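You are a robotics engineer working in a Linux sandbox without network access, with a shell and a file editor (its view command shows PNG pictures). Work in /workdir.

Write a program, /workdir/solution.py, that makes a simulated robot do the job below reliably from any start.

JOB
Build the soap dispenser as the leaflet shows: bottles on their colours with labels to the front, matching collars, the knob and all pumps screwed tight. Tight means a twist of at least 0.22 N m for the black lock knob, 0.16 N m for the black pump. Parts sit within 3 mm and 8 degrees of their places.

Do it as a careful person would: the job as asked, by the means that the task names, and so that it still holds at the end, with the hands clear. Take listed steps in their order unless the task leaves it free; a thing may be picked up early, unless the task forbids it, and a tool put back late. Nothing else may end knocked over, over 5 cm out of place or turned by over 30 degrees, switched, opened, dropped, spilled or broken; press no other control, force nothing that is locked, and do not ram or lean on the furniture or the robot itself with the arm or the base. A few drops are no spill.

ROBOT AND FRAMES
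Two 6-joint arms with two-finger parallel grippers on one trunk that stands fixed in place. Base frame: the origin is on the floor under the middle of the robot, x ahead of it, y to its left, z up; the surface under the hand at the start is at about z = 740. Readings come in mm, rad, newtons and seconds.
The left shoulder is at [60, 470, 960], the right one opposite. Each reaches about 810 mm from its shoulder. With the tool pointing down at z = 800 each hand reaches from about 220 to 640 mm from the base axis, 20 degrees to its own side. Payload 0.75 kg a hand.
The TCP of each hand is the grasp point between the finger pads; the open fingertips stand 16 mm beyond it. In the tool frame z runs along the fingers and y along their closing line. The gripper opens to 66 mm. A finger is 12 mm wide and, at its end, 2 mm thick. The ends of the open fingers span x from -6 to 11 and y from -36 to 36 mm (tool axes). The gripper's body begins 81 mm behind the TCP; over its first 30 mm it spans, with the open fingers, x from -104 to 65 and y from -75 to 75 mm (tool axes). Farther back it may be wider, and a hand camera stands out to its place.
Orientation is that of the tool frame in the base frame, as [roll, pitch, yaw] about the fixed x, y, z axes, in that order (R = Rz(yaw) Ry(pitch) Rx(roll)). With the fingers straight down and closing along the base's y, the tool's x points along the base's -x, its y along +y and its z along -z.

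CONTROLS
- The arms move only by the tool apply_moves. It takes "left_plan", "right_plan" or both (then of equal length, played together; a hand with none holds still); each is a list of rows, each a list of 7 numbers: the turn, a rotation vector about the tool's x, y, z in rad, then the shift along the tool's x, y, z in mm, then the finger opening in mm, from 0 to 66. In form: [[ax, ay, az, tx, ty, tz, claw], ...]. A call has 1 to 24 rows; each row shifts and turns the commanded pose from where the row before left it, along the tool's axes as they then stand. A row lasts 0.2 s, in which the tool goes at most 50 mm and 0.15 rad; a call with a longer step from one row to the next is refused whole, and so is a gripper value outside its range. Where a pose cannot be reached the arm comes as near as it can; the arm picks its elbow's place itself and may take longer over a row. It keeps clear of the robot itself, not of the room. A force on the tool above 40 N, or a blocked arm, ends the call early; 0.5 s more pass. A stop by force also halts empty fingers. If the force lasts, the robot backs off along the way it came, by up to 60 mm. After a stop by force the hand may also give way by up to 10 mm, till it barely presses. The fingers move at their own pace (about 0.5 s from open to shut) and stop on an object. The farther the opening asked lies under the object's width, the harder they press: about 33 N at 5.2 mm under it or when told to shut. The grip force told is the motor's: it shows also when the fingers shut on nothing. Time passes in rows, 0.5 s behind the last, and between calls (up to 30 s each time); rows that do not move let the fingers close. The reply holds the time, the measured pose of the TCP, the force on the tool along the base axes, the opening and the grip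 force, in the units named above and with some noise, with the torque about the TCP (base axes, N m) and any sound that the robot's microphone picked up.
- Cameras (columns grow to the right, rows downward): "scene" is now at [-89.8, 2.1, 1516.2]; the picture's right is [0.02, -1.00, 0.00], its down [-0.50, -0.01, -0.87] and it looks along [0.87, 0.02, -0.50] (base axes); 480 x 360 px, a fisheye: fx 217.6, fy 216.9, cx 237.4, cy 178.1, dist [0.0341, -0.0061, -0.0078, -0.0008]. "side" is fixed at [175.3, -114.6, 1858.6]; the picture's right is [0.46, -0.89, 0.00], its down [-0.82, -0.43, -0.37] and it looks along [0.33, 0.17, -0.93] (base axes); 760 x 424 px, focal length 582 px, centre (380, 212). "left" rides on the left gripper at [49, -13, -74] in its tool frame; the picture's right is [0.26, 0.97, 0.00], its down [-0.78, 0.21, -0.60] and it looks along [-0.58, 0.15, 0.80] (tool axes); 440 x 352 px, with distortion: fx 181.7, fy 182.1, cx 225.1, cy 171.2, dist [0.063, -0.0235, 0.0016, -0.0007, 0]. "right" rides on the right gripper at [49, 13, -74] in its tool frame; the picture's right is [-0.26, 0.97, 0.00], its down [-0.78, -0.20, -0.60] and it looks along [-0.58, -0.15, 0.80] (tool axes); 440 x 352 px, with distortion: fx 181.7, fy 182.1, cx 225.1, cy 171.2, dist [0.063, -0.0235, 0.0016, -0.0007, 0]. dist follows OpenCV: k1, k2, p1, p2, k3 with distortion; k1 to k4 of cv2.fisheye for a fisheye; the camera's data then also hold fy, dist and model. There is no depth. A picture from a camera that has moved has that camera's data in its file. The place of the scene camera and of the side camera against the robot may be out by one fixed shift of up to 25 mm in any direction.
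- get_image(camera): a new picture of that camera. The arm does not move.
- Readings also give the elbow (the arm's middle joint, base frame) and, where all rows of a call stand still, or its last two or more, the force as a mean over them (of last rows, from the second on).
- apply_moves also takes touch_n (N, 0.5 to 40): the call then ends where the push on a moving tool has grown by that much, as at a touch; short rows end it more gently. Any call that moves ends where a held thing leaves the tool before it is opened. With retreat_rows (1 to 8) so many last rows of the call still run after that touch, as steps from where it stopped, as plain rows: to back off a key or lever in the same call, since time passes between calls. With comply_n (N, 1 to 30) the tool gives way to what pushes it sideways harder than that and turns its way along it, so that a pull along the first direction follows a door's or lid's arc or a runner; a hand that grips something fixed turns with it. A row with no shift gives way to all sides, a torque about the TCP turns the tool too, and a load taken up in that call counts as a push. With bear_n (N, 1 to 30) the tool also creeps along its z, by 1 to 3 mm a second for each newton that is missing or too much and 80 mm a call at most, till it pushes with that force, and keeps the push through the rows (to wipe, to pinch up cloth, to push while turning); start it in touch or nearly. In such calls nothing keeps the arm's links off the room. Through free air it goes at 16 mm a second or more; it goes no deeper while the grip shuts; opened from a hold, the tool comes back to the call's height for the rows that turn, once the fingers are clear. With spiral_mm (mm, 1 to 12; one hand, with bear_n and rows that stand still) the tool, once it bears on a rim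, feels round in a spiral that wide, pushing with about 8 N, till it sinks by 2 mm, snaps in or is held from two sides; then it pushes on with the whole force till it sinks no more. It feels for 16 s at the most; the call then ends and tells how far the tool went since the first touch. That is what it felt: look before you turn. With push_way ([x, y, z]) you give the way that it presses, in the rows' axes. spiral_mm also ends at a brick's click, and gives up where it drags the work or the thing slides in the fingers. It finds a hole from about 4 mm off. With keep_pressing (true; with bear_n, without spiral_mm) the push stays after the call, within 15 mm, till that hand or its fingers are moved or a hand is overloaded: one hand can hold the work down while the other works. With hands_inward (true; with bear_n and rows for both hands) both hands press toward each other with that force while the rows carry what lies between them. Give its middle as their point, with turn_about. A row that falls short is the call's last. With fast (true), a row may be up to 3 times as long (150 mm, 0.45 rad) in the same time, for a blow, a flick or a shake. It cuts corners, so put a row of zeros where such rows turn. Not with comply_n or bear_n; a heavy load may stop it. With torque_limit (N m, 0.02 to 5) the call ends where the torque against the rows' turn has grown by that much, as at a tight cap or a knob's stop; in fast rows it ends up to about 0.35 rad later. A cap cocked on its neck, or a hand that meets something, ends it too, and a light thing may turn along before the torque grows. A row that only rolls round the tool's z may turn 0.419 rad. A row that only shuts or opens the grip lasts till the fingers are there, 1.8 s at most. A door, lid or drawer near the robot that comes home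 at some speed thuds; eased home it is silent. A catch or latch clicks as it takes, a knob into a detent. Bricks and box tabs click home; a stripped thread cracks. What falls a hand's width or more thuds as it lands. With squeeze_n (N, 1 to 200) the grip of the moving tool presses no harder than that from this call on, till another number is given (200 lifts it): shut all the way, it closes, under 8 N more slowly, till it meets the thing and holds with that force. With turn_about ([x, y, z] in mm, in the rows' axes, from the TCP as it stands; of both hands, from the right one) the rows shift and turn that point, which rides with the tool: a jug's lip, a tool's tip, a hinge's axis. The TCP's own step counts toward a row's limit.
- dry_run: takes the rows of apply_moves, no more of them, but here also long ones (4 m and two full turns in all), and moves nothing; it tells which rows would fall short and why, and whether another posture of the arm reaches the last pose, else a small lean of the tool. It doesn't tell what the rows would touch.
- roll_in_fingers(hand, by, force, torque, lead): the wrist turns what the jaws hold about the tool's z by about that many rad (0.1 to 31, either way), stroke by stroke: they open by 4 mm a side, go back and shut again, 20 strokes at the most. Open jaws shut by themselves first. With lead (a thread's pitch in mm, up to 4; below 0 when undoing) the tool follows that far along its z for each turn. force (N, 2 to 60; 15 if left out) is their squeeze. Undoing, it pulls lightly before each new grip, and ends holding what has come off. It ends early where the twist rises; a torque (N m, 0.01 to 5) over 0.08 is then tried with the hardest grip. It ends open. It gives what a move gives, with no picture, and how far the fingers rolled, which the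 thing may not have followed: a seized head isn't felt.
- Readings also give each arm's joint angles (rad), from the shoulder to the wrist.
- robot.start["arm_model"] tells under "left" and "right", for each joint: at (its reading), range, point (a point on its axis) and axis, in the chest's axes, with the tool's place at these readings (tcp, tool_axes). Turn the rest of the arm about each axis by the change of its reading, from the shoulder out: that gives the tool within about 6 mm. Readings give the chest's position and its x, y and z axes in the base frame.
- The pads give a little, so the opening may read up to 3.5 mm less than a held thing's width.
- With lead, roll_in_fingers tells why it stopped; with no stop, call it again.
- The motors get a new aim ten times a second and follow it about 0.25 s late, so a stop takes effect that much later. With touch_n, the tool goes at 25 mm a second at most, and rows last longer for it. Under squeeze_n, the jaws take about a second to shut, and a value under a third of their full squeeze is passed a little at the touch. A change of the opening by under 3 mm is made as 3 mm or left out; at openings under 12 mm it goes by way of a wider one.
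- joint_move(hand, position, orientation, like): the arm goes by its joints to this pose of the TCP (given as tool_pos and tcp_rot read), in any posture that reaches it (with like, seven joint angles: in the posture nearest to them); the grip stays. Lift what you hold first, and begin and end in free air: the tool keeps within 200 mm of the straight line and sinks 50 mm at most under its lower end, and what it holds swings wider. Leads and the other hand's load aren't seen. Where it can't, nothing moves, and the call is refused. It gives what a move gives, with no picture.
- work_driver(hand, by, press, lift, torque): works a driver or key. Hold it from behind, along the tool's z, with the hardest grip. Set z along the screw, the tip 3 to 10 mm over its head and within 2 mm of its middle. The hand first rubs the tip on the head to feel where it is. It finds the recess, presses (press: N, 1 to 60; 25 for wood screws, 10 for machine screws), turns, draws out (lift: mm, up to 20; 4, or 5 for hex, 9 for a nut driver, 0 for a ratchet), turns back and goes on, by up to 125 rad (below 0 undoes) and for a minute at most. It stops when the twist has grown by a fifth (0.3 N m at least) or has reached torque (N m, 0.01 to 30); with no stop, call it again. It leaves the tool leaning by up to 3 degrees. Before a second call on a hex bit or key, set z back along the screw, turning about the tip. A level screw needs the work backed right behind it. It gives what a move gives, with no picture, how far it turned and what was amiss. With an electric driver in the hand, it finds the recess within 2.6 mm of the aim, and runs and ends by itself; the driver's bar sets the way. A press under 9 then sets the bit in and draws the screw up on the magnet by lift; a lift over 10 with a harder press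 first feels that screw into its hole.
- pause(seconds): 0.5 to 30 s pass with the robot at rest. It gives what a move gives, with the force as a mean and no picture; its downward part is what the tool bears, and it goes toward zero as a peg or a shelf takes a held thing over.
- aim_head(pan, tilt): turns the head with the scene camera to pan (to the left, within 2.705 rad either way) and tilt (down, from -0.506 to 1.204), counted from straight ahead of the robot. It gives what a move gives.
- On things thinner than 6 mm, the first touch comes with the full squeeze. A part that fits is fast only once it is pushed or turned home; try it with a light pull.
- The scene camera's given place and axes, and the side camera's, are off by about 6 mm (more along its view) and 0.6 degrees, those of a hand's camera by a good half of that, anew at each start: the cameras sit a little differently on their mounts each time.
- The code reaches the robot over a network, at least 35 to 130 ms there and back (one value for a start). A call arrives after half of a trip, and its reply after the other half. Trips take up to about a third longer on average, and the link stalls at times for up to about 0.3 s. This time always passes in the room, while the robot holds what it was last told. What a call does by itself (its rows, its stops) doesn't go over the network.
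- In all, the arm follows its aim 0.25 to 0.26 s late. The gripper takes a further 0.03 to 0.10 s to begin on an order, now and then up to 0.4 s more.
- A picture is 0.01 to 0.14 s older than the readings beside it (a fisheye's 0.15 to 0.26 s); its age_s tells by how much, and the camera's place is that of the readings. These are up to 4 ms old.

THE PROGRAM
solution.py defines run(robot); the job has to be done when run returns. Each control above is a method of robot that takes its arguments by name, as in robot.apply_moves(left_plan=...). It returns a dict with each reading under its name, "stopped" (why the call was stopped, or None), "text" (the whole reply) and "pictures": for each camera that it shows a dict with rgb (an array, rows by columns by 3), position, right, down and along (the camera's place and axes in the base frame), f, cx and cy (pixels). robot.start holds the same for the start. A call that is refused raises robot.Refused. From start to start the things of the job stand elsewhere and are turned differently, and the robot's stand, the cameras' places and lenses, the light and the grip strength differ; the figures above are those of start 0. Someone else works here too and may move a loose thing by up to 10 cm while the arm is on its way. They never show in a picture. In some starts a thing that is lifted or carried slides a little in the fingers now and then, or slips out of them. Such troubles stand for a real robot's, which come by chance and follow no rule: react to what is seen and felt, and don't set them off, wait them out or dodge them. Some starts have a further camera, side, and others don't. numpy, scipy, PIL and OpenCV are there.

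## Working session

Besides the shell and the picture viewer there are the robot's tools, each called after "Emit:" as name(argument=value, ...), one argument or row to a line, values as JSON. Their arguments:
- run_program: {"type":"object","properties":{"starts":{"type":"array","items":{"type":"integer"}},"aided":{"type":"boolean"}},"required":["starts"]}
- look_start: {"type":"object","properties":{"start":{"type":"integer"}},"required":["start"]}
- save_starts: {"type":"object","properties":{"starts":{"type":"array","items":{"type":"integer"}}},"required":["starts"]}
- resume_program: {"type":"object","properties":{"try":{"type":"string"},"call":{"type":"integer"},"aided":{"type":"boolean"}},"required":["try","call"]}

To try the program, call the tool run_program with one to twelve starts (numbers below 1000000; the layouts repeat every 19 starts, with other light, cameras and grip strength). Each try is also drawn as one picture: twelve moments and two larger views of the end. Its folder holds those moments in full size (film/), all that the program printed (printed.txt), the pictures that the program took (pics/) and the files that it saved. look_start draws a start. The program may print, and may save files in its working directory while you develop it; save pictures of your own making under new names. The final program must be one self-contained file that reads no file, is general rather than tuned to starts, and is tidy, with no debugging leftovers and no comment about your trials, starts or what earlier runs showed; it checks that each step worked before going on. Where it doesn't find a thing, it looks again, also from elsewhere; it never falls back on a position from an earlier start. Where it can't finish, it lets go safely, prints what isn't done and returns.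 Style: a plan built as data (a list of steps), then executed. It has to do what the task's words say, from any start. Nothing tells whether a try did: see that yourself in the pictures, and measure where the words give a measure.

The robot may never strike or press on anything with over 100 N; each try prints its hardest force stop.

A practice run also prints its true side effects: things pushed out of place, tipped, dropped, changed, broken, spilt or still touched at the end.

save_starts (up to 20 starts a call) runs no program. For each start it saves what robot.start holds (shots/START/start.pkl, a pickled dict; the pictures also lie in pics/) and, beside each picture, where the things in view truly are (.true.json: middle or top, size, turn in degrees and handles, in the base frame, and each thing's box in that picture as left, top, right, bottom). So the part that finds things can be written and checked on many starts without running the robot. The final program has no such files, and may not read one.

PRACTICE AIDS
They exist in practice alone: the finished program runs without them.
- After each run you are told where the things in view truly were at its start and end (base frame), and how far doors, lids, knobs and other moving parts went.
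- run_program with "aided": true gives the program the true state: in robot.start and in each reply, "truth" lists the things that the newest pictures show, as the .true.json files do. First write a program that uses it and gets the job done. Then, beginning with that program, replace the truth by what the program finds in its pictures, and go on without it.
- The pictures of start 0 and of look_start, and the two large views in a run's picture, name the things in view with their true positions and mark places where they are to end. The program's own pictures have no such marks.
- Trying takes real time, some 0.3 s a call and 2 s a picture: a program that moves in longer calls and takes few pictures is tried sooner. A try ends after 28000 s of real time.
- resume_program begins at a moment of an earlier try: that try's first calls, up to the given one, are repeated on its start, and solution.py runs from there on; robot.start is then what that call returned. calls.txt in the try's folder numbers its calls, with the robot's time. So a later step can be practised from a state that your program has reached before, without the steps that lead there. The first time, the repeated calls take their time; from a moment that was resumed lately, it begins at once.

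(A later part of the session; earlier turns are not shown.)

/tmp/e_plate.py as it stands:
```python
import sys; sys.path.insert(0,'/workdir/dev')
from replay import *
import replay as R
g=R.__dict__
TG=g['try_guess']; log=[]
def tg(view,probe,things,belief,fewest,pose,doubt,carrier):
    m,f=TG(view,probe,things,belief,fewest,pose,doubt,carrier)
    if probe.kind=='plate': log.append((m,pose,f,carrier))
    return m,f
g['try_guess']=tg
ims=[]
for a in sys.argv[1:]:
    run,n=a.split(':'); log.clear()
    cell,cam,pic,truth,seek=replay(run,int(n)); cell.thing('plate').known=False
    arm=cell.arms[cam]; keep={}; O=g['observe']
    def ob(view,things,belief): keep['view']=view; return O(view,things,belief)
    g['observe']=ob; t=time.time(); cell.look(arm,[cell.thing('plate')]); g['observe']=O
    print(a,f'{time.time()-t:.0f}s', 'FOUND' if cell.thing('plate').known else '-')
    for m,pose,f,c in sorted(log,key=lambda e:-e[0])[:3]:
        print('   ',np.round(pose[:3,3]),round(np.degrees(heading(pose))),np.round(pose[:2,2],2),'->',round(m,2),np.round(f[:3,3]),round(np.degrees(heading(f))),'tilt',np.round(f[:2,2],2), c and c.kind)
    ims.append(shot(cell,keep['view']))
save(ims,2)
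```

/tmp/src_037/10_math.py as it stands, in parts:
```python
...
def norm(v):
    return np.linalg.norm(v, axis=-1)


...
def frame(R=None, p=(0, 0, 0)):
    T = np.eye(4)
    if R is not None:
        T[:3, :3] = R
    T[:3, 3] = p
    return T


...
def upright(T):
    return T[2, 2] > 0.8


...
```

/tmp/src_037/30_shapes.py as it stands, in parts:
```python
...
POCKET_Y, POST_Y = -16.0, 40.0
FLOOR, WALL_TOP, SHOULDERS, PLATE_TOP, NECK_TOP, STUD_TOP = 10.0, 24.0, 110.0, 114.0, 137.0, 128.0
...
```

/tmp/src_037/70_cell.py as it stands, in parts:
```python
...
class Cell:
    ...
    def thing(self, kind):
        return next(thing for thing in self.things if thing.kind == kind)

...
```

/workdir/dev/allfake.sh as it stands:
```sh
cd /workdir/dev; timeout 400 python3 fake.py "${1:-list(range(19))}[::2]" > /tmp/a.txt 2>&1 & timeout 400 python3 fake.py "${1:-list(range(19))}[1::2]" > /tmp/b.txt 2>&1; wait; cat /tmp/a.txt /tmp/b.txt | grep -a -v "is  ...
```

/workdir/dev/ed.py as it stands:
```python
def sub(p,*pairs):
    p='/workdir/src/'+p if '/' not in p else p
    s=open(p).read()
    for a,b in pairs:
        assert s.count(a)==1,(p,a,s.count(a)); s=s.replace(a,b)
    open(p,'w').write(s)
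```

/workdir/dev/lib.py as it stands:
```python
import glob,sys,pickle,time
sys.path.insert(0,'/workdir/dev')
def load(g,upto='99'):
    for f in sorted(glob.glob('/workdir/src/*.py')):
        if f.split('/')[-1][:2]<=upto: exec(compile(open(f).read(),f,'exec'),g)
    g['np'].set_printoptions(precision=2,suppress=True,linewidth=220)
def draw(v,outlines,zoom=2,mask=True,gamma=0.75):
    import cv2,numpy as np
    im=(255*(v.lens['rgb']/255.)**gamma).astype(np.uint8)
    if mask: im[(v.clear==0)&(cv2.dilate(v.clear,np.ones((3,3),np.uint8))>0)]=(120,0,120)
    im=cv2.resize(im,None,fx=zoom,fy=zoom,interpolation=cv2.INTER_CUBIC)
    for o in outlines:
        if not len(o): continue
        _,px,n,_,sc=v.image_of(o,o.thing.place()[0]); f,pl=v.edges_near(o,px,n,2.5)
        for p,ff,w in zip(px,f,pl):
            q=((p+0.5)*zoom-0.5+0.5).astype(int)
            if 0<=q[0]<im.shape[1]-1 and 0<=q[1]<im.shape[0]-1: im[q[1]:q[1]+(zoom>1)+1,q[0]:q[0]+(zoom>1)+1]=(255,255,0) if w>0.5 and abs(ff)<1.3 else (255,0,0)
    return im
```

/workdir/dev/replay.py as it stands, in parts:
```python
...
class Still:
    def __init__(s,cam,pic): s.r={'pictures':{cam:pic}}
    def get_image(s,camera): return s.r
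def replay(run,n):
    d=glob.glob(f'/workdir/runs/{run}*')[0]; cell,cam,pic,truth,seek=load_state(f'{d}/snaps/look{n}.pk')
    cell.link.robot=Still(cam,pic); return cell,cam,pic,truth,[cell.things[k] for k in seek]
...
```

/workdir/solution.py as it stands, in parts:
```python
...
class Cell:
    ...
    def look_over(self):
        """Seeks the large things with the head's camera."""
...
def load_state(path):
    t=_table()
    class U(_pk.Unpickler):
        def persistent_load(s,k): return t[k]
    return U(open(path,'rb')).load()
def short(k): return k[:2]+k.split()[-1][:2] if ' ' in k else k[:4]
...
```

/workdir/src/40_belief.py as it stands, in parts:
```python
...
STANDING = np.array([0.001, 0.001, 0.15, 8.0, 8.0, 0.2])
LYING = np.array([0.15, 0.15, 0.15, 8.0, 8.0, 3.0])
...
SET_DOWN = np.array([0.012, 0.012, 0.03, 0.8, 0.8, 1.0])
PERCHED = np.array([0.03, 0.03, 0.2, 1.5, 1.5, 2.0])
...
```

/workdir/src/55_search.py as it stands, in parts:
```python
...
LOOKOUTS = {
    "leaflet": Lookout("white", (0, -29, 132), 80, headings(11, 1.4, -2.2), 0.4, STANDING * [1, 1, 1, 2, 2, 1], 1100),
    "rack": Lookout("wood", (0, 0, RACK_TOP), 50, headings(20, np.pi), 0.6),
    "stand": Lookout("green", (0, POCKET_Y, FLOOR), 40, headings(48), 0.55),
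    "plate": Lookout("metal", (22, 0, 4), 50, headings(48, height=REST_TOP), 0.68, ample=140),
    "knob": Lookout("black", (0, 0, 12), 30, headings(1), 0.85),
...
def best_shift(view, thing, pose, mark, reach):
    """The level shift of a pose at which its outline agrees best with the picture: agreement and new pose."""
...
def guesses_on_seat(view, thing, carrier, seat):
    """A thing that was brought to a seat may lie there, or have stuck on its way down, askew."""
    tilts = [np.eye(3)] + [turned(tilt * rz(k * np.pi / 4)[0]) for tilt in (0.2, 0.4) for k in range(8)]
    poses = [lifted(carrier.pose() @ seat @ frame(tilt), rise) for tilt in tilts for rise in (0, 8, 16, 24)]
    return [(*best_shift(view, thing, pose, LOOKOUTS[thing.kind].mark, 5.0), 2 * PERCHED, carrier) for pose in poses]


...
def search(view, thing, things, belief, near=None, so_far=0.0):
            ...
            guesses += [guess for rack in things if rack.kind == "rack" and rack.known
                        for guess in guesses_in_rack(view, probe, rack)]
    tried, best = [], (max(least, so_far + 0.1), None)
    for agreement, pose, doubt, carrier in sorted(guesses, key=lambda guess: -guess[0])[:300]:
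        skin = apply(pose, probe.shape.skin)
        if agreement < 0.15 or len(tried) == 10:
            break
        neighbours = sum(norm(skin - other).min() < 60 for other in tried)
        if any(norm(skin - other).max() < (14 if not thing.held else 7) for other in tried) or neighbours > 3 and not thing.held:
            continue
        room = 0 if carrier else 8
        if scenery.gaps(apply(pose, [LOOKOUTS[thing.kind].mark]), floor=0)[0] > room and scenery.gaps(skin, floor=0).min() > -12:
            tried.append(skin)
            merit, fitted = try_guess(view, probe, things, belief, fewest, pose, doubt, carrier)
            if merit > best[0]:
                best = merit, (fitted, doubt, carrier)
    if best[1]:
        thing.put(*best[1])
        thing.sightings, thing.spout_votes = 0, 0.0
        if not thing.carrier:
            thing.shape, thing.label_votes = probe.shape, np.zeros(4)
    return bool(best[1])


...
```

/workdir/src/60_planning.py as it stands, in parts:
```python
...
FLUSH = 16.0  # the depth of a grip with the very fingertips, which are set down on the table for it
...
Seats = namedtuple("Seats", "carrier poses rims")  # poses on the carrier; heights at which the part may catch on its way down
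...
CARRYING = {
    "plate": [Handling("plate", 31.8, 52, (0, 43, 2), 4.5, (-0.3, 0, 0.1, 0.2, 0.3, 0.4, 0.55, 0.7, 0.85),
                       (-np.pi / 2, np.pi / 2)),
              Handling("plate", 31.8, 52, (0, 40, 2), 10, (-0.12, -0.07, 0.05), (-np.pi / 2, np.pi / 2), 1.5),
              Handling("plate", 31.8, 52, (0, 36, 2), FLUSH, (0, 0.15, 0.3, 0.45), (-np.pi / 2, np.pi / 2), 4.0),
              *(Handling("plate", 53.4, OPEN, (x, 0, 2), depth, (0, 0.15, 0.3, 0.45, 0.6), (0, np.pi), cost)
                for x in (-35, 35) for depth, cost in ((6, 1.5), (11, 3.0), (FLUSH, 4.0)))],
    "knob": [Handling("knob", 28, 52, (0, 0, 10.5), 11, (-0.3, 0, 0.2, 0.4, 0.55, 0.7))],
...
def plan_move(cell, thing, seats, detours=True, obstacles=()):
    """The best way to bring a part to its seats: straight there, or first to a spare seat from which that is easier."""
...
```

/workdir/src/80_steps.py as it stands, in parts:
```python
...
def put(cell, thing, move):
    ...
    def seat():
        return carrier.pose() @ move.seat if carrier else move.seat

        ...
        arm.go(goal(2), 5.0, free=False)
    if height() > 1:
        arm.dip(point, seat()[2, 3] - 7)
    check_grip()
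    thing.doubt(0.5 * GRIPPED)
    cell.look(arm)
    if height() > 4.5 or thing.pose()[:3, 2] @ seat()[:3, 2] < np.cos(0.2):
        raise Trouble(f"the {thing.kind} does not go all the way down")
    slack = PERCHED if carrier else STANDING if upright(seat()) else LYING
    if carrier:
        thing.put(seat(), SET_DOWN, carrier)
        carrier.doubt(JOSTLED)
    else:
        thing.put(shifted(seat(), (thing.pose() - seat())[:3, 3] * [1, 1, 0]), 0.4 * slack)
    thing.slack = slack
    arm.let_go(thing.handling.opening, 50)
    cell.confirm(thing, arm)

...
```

```bash
cd /workdir; sed -n 11,50p runs/040_start309/trace.txt | cut -c1-60,61-260 | awk '{print substr($0,1,200)}'; cat > /tmp/truth_at.py <<'EOF'
import sys,glob,pickle
run=glob.glob(f'/workdir/runs/{sys.argv[1]}*')[0]
for n,c,w,a,r in pickle.load(open(run+'/calls.pk','rb')):
    if n in map(int,sys.argv[3:]):
        print(n,[(t['centre'],t['yaw'],t['tilt']) for t in r.get('truth',[]) if sys.argv[2] in t['name']])
EOF
python3 /tmp/truth_at.py 040 "lock plate" 135 137 139 141; cd dev; python3 /tmp/e_plate.py 040_start309:135 040_start309:137
```

```text
#130 t236  TROUBLE forced drop
#132 t238     grip [1] 24.0 -> 24.0 F(-6,-8,-3) grip 0.1
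#135 t242   look r seek 26.2s  rack 0.98/61 (5,-6,0|-1)  orbo 0.46/92 (7,-4,-0|-0)  grbo 0.46/130 (6,-4,-0|1)  blbo 0.48/122 (6,-5,-0|0)  stan 0.36/68 (5,-3,-1|-1)  orco 1.00/58 (8,-3,1|0)  grco 1.00/
#137 t271   look r seek 23.6s  rack 0.99/54 (5,-6,0|-1)  orbo 0.29/48 (7,-4,-0|-0)  grbo 0.26/54 (6,-4,-0|1)  blbo 0.39/67 (6,-4,-0|0)  stan 0.17/46 (5,-3,-1|-1)  orco 1.00/27 (8,-3,1|-0)  grco 0.79/2
#139 t298   look r seek 24.3s  rack 0.96/48 (5,-6,0|-1)  orbo 0.02/18 (7,-4,-0|-1)  grbo 0.59/165 (6,-4,-0|1)  blbo 0.58/106 (6,-4,-0|0)  stan 0.58/67 (5,-3,-1|-1)  blco 0.81/72 (7,-4,1|-0)  knob 1.00
#141 t326   look r seek 25.2s  orbo 0.25/115 (7,-4,-0|-1)  grbo 0.31/144 (6,-4,-0|1)  blbo 0.37/100 (6,-4,-0|0)  stan 0.12/56 (5,-3,-1|-1)
#143 t353   look r seek 24.6s  rack 1.00/22  orbo 0.46/103 (7,-4,-0|-0)  grbo 0.43/147 (6,-4,-0|1)  blbo 0.59/99 (6,-5,-0|1)  stan 0.30/73 (5,-3,-1|-1)  orco 0.98/58 (8,-3,1|-0)  blco 0.97/59 (7,-4,1|
#145 t380   look r seek 23.9s  rack 0.97/79 (5,-6,0|-1)  blbo 0.21/30 (6,-4,-0|1)  stan 0.08/21 (5,-3,-1|-1)  pump 1.00/24 (4,-7,-0|-0 t91:90)  pump 0.67/36 (4,-6,-0|-1)  knob 1.00/36 (5,-5,-0|-0)
#147 t407   look r seek 16.6s  orbo 0.47/80 (7,-4,-0|-1)
#149 t426   look r seek 24.4s  orbo 0.87/66 (7,-4,-0|-1)  grbo 0.60/78 (6,-4,-0|1)  blbo 0.74/189 (6,-4,-0|1)  stan 0.67/83 (5,-3,-1|-1)  orco 0.95/38 (8,-3,1|0)  grco 0.92/29 (9,-3,1|-0)  blco 0.95/4
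#151 t453   look r seek 15.9s  rack 0.95/103 (4,-6,0|-1)  grbo 0.22/29 (6,-4,-0|1)  blbo 0.73/52 (5,-5,-0|1)  stan 0.70/53 (5,-4,-1|-0)  pump 0.77/35 (4,-6,-0|-0)  pump 0.85/67 (4,-5,-0|-2)
#153 t472   look r seek 23.8s  rack 0.96/81 (4,-6,0|-1)  orbo 0.64/88 (7,-4,-0|-1)  grbo 0.56/88 (6,-4,-0|0)  blbo 0.72/92 (5,-5,-0|1)  stan 0.78/57 (5,-4,-1|-0)  grco 0.80/10 (9,-4,1|0)  blco 0.95/39
#155 t499   look r seek 22.3s  orbo 0.82/218 (7,-5,-0|-0)  grbo 0.24/57 (6,-4,-0|1)  stan 0.73/64 (5,-4,-1|-0)  grco 0.88/64 (9,-4,1|-0)  blco 1.00/15 (7,-4,1|0)
#157 t523   look r seek 14.4s  
#159 t540   look r seek 24.6s  orbo 0.82/97 (7,-5,-0|-0)  stan 1.00/25 (5,-4,-1|-0)  orco 0.85/58 (8,-3,1|-0)  grco 0.97/39 (9,-3,1|0)  blco 0.84/73 (7,-4,1|0)
#161 t569   look r seek 24.2s  rack 0.97/260 (4,-6,0|-1)  pump 0.95/34 (4,-6,-0|-0 t91:90)  pump 0.90/87 (4,-6,-0|-0)  pump 0.81/81 (4,-5,-0|-1)  knob 1.00/43 (4,-5,-0|0)
#163 t596   look r seek 25.3s  rack 0.94/214 (4,-6,0|-1)  blbo 0.81/33 (5,-4,-0|1)  stan 0.94/13 (5,-3,-1|-0)  pump 0.97/41 (4,-6,-0|-0 t91:90)  pump 0.80/64 (4,-6,-0|-0)  pump 0.74/61 (4,-5,-0|-1)
#165 t624   look r seek 24.5s  rack 0.94/273 (4,-6,0|-1)  pump 0.86/44 (4,-6,-0|-0 t91:90)  pump 0.71/41 (4,-6,-0|-0)  pump 0.73/51 (4,-5,-0|-1)
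#167 t653   look r seek 24.9s  orbo 0.81/114 (8,-5,-0|0)  stan 1.00/14 (5,-3,-1|-0)  orco 0.72/74 (8,-3,1|-0)  grco 0.92/50 (9,-3,1|0)  blco 0.82/83 (7,-4,1|-0)
#171 t687   look l seek 15.1s  
#173 t704   look l seek 24.3s  grco 1.00/59 (9,-3,1|0)
#176 t734   look r seek 21.7s  rack 1.00/22 (4,-6,0|-1)  pump 0.96/52 (4,-6,-0|-0 t91:90)
#178 t757   look r seek 19.5s  rack 0.96/119 (4,-6,0|-1)  pump 0.96/66 (4,-6,-0|-0 t91:90)  pump 0.00/19 (4,-6,-0|-0)
#180 t778   look r seek 17.7s  rack 1.00/18 (4,-6,0|-1)
#183 t802   look l seek 17.9s  grco 1.00/10 (9,-3,1|-0)
#185 t821   look l seek 8.2s  
#187 t832   look l seek 16.7s  
#189 t853   look l seek 23.2s NEW plat rack 0.97/73 (4,-6,0|-1)  orbo 0.61/110 (7,-4,-0|0)  grbo 0.35/76 (6,-4,-0|1)  blbo 0.36/66 (5,-4,-0|1)  stan 0.61/43 (5,-3,-1|-0)  blco 1.00/67 (7,-4,1|-0)  pum
#191 t878   look l seek 0.2s  rack 0.91/36 (4,-6,0|-1)  orbo 0.74/115 (7,-4,-0|0)  grbo 0.67/57 (6,-4,-0|1)  blbo 0.72/39 (5,-4,-0|1)  stan 0.45/66 (5,-3,-1|-0)  plat 0.68/171 (6,-5,-0|-1)  pump 0.21/
#191 t878 STEP 4 set the lock knob on the post
#191 t878 END
135 [([447.0, -40.0, 852.0], -99.0, 0)]
137 [([447.0, -40.0, 852.0], -99.0, 0)]
139 [([447.0, -40.0, 852.0], -99.0, 0)]
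141 [([447.0, -40.0, 852.0], -99.0, 0)]
040_start309:135 25s -
    [430. -45. 857.] -100 [0. 0.] -> 0.61 [431. -44. 856.] -100 tilt [0.02 0.02] stand
    [ 622. -103.  740.] -98 [0. 0.] -> 0.58 [ 619. -102.  740.] -99 tilt [-0.  0.] None
    [ 609. -122.  750.] -98 [-0.01 -0.08] -> 0.55 [ 607. -123.  749.] -96 tilt [0.07 0.  ] None
040_start309:137 25s -
    [432. -47. 857.] -100 [ 0.38 -0.06] -> 0.64 [431. -45. 856.] -99 tilt [ 0.33 -0.05] stand
    [432. -45. 849.] -100 [0. 0.] -> 0.62 [432. -43. 852.] -100 tilt [ 0.   -0.04] stand
    [432. -47. 857.] -100 [-0.2   0.03] -> 0.6 [433. -46. 858.] -100 tilt [-0.17  0.  ] stand
```

View /tmp/v.png

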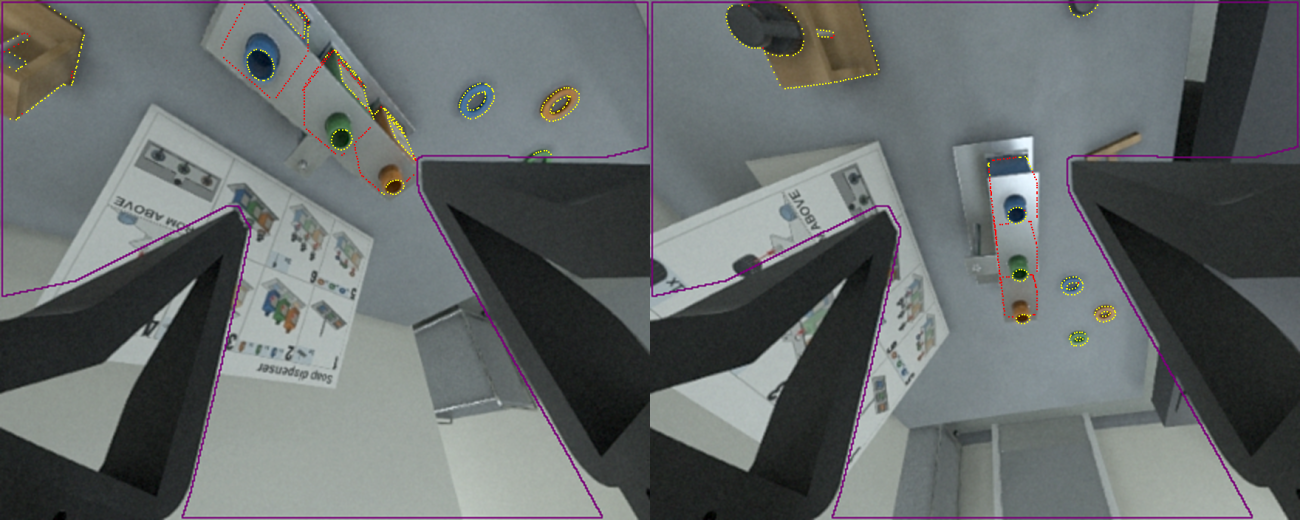

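```bash
cd /workdir/dev; python3 - <<'EOF'
from ed import sub
sub('55_search.py',('''    return [(*best_shift(view, thing, pose, LOOKOUTS[thing.kind].mark, 5.0), 2 * PERCHED, carrier) for pose in poses]
''','''    guesses = [(*best_shift(view, thing, pose, LOOKOUTS[thing.kind].mark, 5.0), 2 * PERCHED, carrier) for pose in poses]
    return [(1.0, poses[0], SET_DOWN, carrier), *guesses]
'''),
('''        if any(norm(skin - other).max() < (14 if not thing.held else 7) for other in tried) or neighbours > 3 and not thing.held:
''','''        if any(norm(skin - other).max() < (7 if carrier else 14) for other in tried) or neighbours > 3 and not thing.held:
'''),
('''            if merit > best[0]:
''','''            merit += 0.1 * (doubt is SET_DOWN)
            if merit > best[0]:
'''))
sub('80_steps.py',('''    slack = PERCHED if carrier else STANDING if upright(seat()) else LYING
''','''    unsteady = thing.kind == "plate" and thing.fallen  # its fall may have pushed the rest away
    slack = PERCHED if carrier else STANDING if upright(seat()) and not unsteady else LYING
'''))
EOF
(python3 /tmp/e_plate.py 040_start309:135 040_start309:137 040_start309:139 > /tmp/p1.txt & python3 /tmp/e_plate.py 037_start316:137 037_start316:142 041_start309:135 > /tmp/p2.txt; wait); cat /tmp/p1.txt /tmp/p2.txt
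```

```text
040_start309:135 25s FOUND
    [432. -41. 849.] -100 [0. 0.] -> 0.62 [433. -42. 850.] -99 tilt [-0. -0.] stand
    [430. -45. 857.] -100 [0. 0.] -> 0.61 [431. -44. 856.] -100 tilt [0.02 0.02] stand
    [ 622. -103.  740.] -98 [0. 0.] -> 0.58 [ 619. -102.  740.] -99 tilt [-0.  0.] None
040_start309:137 25s FOUND
    [432. -41. 849.] -100 [0. 0.] -> 0.65 [432. -41. 849.] -100 tilt [-0.   -0.01] stand
    [432. -45. 849.] -100 [ 0.2  -0.03] -> 0.65 [432. -43. 852.] -100 tilt [ 0.17 -0.05] stand
    [432. -47. 857.] -100 [0. 0.] -> 0.62 [432. -45. 856.] -99 tilt [ 0.   -0.02] stand
040_start309:139 26s FOUND
    [432. -41. 849.] -100 [0. 0.] -> 0.76 [432. -41. 851.] -100 tilt [-0.01  0.01] stand
    [571. -72. 750.] 172 [ 0.08 -0.01] -> 0.26 [573. -75. 748.] 170 tilt [0.01 0.02] None
    [572. -69. 750.] 180 [ 0.08 -0.  ] -> 0.26 [574. -74. 748.] 172 tilt [-0.   -0.02] None
037_start316:137 24s FOUND
    [344.  53. 750.] -90 [-0.   -0.08] -> 0.7 [346.  57. 750.] -93 tilt [0.15 0.  ] None
    [353.  59. 740.] -98 [0. 0.] -> 0.55 [350.  61. 740.] -93 tilt [ 0. -0.] None
    [347.  47. 754.] -98 [0. 0.] -> 0.43 [344.  51. 754.] -95 tilt [ 0. -0.] None
037_start316:142 25s -
    [328.  59. 750.] -98 [0.01 0.08] -> 0.46 [332.  60. 749.] -99 tilt [0.04 0.08] None
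    [356.  53. 740.] -90 [0. 0.] -> 0.38 [356.  51. 740.] -87 tilt [0. 0.] None
    [299. -28. 753.] -90 [ 0.19 -0.  ] -> 0.38 [299. -23. 755.] -90 tilt [ 0.24 -0.03] None
041_start309:135 26s FOUND
    [325. -28. 750.] -90 [0.   0.08] -> 0.99 [324. -26. 747.] -89 tilt [-0.05  0.04] None
    [326. -28. 747.] -90 [-0.25  0.  ] -> 0.98 [325. -27. 744.] -88 tilt [-0.19 -0.01] None
    [325. -28. 740.] -90 [0. 0.] -> 0.98 [326. -26. 740.] -88 tilt [-0.  0.] None
```

```bash
cd /workdir/dev; python3 - <<'EOF'
from ed import sub
sub('55_search.py',('''            merit += 0.1 * (doubt is SET_DOWN)
''','''            merit += 0.1 * (doubt is SET_DOWN)  # the seat itself is the likeliest place
'''))
EOF
cat > /tmp/e_scene.py <<'EOF'
import sys; sys.path.insert(0,'/workdir/dev')
from replay import *
import replay as R
g=R.__dict__; B=g['breadth']; low=[]
def b(n): low.append(float(B(n))); return low[-1]
g['breadth']=b
for d in sorted(glob.glob('/workdir/runs/037_*'))[int(sys.argv[1])::2]:
    n=[r[0] for r in pickle.load(open(d+'/calls.pk','rb')) if r[1]=='get_image' and r[3]['camera']=='scene'][0]
    cell,cam,pic,truth,seek=replay(os.path.basename(d),n); low.clear(); cell.look_over()
    print(d[-3:],[short(t.kind) for t in cell.things if t.known],'share of guesses cut',round(np.mean(np.array(low)<1),3),flush=True)
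EOF
(python3 /tmp/e_scene.py 0 > /tmp/p1.txt 2>&1 & python3 /tmp/e_scene.py 1 > /tmp/p2.txt 2>&1; wait); cat /tmp/p1.txt /tmp/p2.txt; cd /workdir; cat src/*.py > solution.py; awk 'length>130' solution.py; bash dev/allfake.sh > /tmp/f.txt; grep -c "is built" /tmp/a.txt /tmp/b.txt; grep -o "pl[a-z]*:[LR][^ ]*" /tmp/f.txt | tr '\n' ' '; grep -c LIMIT /tmp/f.txt
```

```text
304 ['room', 'leaf', 'rack', 'orbo', 'grbo', 'blbo', 'stan'] share of guesses cut 0.0
306 ['room', 'leaf', 'rack', 'orbo', 'grbo', 'blbo', 'stan'] share of guesses cut 0.0
308 ['room', 'leaf', 'rack', 'orbo', 'grbo', 'blbo', 'stan'] share of guesses cut 0.001
312 ['room', 'leaf', 'rack', 'orbo', 'grbo', 'blbo', 'stan'] share of guesses cut 0.001
316 ['room', 'leaf', 'rack', 'orbo', 'grbo', 'blbo', 'stan'] share of guesses cut 0.006
321 ['room', 'leaf', 'rack', 'orbo', 'grbo', 'blbo', 'stan'] share of guesses cut 0.007
305 ['room', 'leaf', 'rack', 'orbo', 'grbo', 'blbo', 'stan'] share of guesses cut 0.0
307 ['room', 'leaf', 'rack', 'orbo', 'grbo', 'blbo', 'stan'] share of guesses cut 0.002
309 ['room', 'leaf', 'rack', 'orbo', 'grbo', 'blbo', 'stan'] share of guesses cut 0.004
313 ['room', 'leaf', 'rack', 'orbo', 'grbo', 'blbo', 'stan'] share of guesses cut 0.001
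318 ['room', 'leaf', 'rack', 'orbo', 'grbo', 'blbo', 'stan'] share of guesses cut 0.009
322 ['room', 'leaf', 'rack', 'orbo', 'grbo', 'blbo', 'stan'] share of guesses cut 0.004
/tmp/a.txt:10
/tmp/b.txt:9
pl:L6.8/0.0* pl:L0.5/0.4 pl:R1.6/0.1 pl:R6.4/-0.1h1 pl:R1.8/0.4 pl:R3.0/0.0 pl:R1.2/0.3 pl:R2.3/0.5 pl:R1.6/0.5 pl:R0.9/0.2 pl:L9.0/0.2* pl:R3.1/0.3h3 pl:R0.8/0.1 pl:R1.0/0.2 pl:R1.3/0.3 pl:R1.3/0.4 pl:R0.9/0.2 pl:R1.2/0.1 pl:R2.2/0.5 pl:R0.8/0.0 pl:R5.1/0.5h7 0
```

```bash
cd /workdir; grep "h7\|L9.0\|L6.8\|6.4/-0.1h1" /tmp/f.txt | cut -c1-200; grep -H "plan plate" runs/037_start{304,305,313,322,306,308,312}/trace.txt | cut -c1-110
```

```text
0 (2.2) (3.4) orbo:L4.8/0.0* orbo:L1.6/0.8 grbo:L3.8/0.0* grbo:L0.6/0.6 blbo:L0.4/0.4 pl:L6.8/0.0* pl:L0.5/0.4 kn:R1.3/0.5 [L lean 0.14 span 1.2] [L lean 0.14 span 5.6] orco:L5.5/0.0* orco:R2.2/0.4 gr
4 blbo:L3.9/0.0* blbo:L0.7/0.6 grbo:L0.2/0.2 orbo:L0.1/0.0 pl:R6.4/-0.1h1 kn:R0.4/0.4 [R lean 0.07 span 5.4] [R lean 0.07 span 5.4] blco:L1.6/0.5 grco:L0.4/0.2 orco:L0.6/-0.3 pu:R1.2/0.5 [L lean 0.00 
18 (4.0) orbo:L4.5/0.0* orbo:R1.3/0.4 grbo:L4.6/0.0* grbo:L1.1/0.8 blbo:L4.0/0.2* blbo:L0.6/0.6 pl:L9.0/0.2* pl:R3.1/0.3h3 kn:R0.4/0.4 [R lean 0.21 span 0.7] [R lean 0.21 span 5.4] orco:L4.7/0.2* orco
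17 (3.5) blbo:L3.3/0.8 grbo:L0.7/0.6 orbo:L4.0/0.4* orbo:L0.4/0.4 pl:R5.1/0.5h7 kn:R1.1/0.7 [R lean 0.55 span 0.3] [R lean 0.55 span 0.7] blco:L5.2/-0.3* blco:R1.4/0.4 grco:L1.6/0.5 orco:L0.6/0.4 pu:R
runs/037_start304/trace.txt:#147 t260  plan plate left h0 cost 6.5 lean 0.00 via [358.   3.]
runs/037_start304/trace.txt:#157 t274  plan plate left h0 cost 5.7 lean 0.00 via [358.   3.]
runs/037_start304/trace.txt:#166 t288  plan plate left h0 cost 0.4 lean 0.40 
runs/037_start304/trace.txt:#176 t298  plan plate left h0 cost 0.0 lean 0.40 
runs/037_start305/trace.txt:#133 t233  plan plate right h0 cost 0.8 lean 0.10 
runs/037_start305/trace.txt:#142 t250  plan plate right h0 cost 0.0 lean 0.15 
runs/037_start313/trace.txt:#133 t240  plan plate right h0 cost 0.9 lean 0.20 
runs/037_start313/trace.txt:#143 t257  plan plate right h0 cost 0.0 lean 0.26 
runs/037_start322/trace.txt:#156 t266  plan plate left h0 cost 8.7 lean 0.00 via [332.   2.]
runs/037_start322/trace.txt:#165 t279  plan plate left h0 cost 8.3 lean -0.01 via [332.   2.]
runs/037_start322/trace.txt:#175 t294  plan plate left h0 cost 3.4 lean 0.40 
runs/037_start322/trace.txt:#185 t304  plan plate left h0 cost 1.1 lean 0.41 
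runs/037_start306/trace.txt:#106 t201  plan plate right h0 cost 1.8 lean 0.10 
runs/037_start306/trace.txt:#117 t220  plan plate right h0 cost 0.1 lean 0.11 
runs/037_start308/trace.txt:#131 t248  plan plate right h1 cost 6.6 lean -0.07 
runs/037_start308/trace.txt:#144 t270  plan plate right h1 cost 2.2 lean -0.05 
runs/037_start312/trace.txt:#128 t263  plan plate right h0 cost 3.1 lean 0.00 
runs/037_start312/trace.txt:#139 t282  plan plate right h0 cost 0.1 lean 0.01 
```

```bash
cd /workdir; grep -H "plan plate" runs/037_start321/trace.txt runs/035*/trace.txt | cut -c1-110 | head -30; cd dev; cat > /tmp/e_cost.py <<'EOF'
import sys; sys.path.insert(0,'/workdir/dev')
from replay import *
cell,n,k=load_state('/workdir/runs/037_start321/snaps/step3.pk')
thing=cell.thing('plate'); seats=Seats(cell.thing('stand'),np.array([frame(p=(0,POCKET_Y,SHOULDERS))]),(27,18))
ALL=list(CARRYING['plate'])
for k,h in enumerate(ALL):
    CARRYING['plate']=[h]; m=plan_move(cell,thing,seats,False); print(k,h.pinch,h.depth,round(m.cost,1),m.arm and m.arm.side)
EOF
python3 /tmp/e_cost.py
```

```text
runs/037_start321/trace.txt:#127 t200  plan plate right h3 cost 5.2 lean 0.60 
runs/037_start321/trace.txt:#137 t218  plan plate right h3 cost 0.0 lean 0.60 
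runs/035_start114/trace.txt:#173 t295  plan plate left h0 cost 6.5 lean 0.00 via [359.   4.]
runs/035_start114/trace.txt:#184 t310  plan plate left h0 cost 5.7 lean 0.00 via [359.   4.]
runs/035_start114/trace.txt:#193 t324  plan plate left h0 cost 0.4 lean 0.40 
runs/035_start114/trace.txt:#201 t332  plan plate left h0 cost 0.0 lean 0.41 
runs/035_start118/trace.txt:#164 t254  plan plate right h1 cost 6.7 lean -0.07 
runs/035_start118/trace.txt:#175 t274  plan plate right h1 cost 1.8 lean -0.06 
runs/035_start122/trace.txt:#135 t250  plan plate right h0 cost 3.1 lean 0.00 
runs/035_start122/trace.txt:#149 t271  plan plate right h0 cost 0.1 lean -0.01 
runs/035_start123/trace.txt:#128 t227  plan plate right h0 cost 0.9 lean 0.00 
runs/035_start123/trace.txt:#139 t246  plan plate right h0 cost 0.1 lean -0.02 
runs/035_start126/trace.txt:#111 t206  plan plate right h0 cost 2.3 lean 0.55 
runs/035_start126/trace.txt:#122 t225  plan plate right h0 cost 0.5 lean 0.55 
runs/035_start128/trace.txt:#130 t233  plan plate right h0 cost 2.0 lean 0.55 
runs/035_start128/trace.txt:#142 t252  plan plate right h0 cost 0.8 lean 0.55 
runs/035_start131/trace.txt:#120 t200  plan plate right h3 cost 5.1 lean 0.60 
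runs/035_start131/trace.txt:#129 t217  plan plate right h3 cost 0.0 lean 0.60 
runs/035_start131/trace.txt:#150 t242  plan plate right h3 cost 2.1 lean 0.50 
runs/035_start132/trace.txt:#158 t259  plan plate left h0 cost 8.7 lean 0.00 via [332.   2.]
runs/035_start132/trace.txt:#166 t271  plan plate left h0 cost 8.3 lean -0.02 via [332.   2.]
runs/035_start132/trace.txt:#175 t284  plan plate left h0 cost 2.9 lean 0.40 
runs/035_start132/trace.txt:#184 t293  plan plate left h0 cost 1.3 lean 0.40 
0 [ 0. 43.  2.] 4.5 inf left
1 [ 0. 40.  2.] 10 inf left
2 [ 0. 36.  2.] 16.0 inf left
3 [-35.   0.   2.] 6 6.3 left
4 [-35.   0.   2.] 11 6.4 left
5 [-35.   0.   2.] 16.0 6.8 left
6 [35.  0.  2.] 6 5.2 right
7 [35.  0.  2.] 11 4.9 right
8 [35.  0.  2.] 16.0 5.6 right
```

```bash
cd /workdir/dev; python3 - <<'EOF'
from ed import sub
sub('60_planning.py',('(-np.pi / 2, np.pi / 2), 4.0),','(-np.pi / 2, np.pi / 2), 6.0),'),('((6, 1.5), (11, 3.0), (FLUSH, 4.0))','((6, 1.5), (11, 5.0), (FLUSH, 6.0))'))
EOF
cd /workdir; bash dev/allfake.sh "[0,4,17,18,8,2]" | cut -c1-150;  grep -c "is built" /tmp/a.txt /tmp/b.txt; cat src/*.py > solution.py; python3 -c "import ast;ast.parse(open('solution.py').read())"; grep -n "open(\|pickle\|truth" solution.py; cp -r src /tmp/src_042
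```

```text
0 (2.2) (3.4) orbo:L4.8/0.0* orbo:L1.6/0.8 grbo:L3.8/0.0* grbo:L0.6/0.6 blbo:L0.4/0.4 pl:L6.8/0.0* pl:L0.5/0.4 kn:R1.3/0.5 [L lean 0.14 span 1.2] [L l
17 (3.5) blbo:L3.3/0.8 grbo:L0.7/0.6 orbo:L4.0/0.4* orbo:L0.4/0.4 pl:R6.1/0.6h6 kn:R1.1/0.7 [R lean 0.55 span 0.3] [R lean 0.55 span 0.7] blco:L5.2/-0
8 (inf) (inf) pu:R1.0/1.0h1 pu:R1.0/1.0h1 (1.1) blbo:L3.2/0.8 grbo:L0.6/0.6 orbo:L0.2/0.2 pl:R3.0/0.0 kn:R0.5/0.0 [R lean 0.00 span 5.6] [R lean 0.00 
4 blbo:L3.9/0.0* blbo:L0.7/0.6 grbo:L0.2/0.2 orbo:L0.1/0.0 pl:R6.4/-0.1h1 kn:R0.4/0.4 [R lean 0.07 span 5.4] [R lean 0.07 span 5.4] blco:L1.6/0.5 grco
18 (4.0) orbo:L4.5/0.0* orbo:R1.3/0.4 grbo:L4.6/0.0* grbo:L1.1/0.8 blbo:L4.0/0.2* blbo:L0.6/0.6 pl:L9.0/0.2* pl:R3.1/0.3h3 kn:R0.4/0.4 [R lean 0.21 sp
2 blbo:R1.6/0.6 grbo:R0.2/0.2 orbo:L1.6/0.6 pl:R1.6/0.1 kn:R1.2/0.4 [R lean 0.00 span 5.6] [R lean 0.00 span 5.6] blco:R0.2/0.0 grco:L4.3/0.2* grco:R0
/tmp/a.txt:3
/tmp/b.txt:3
```

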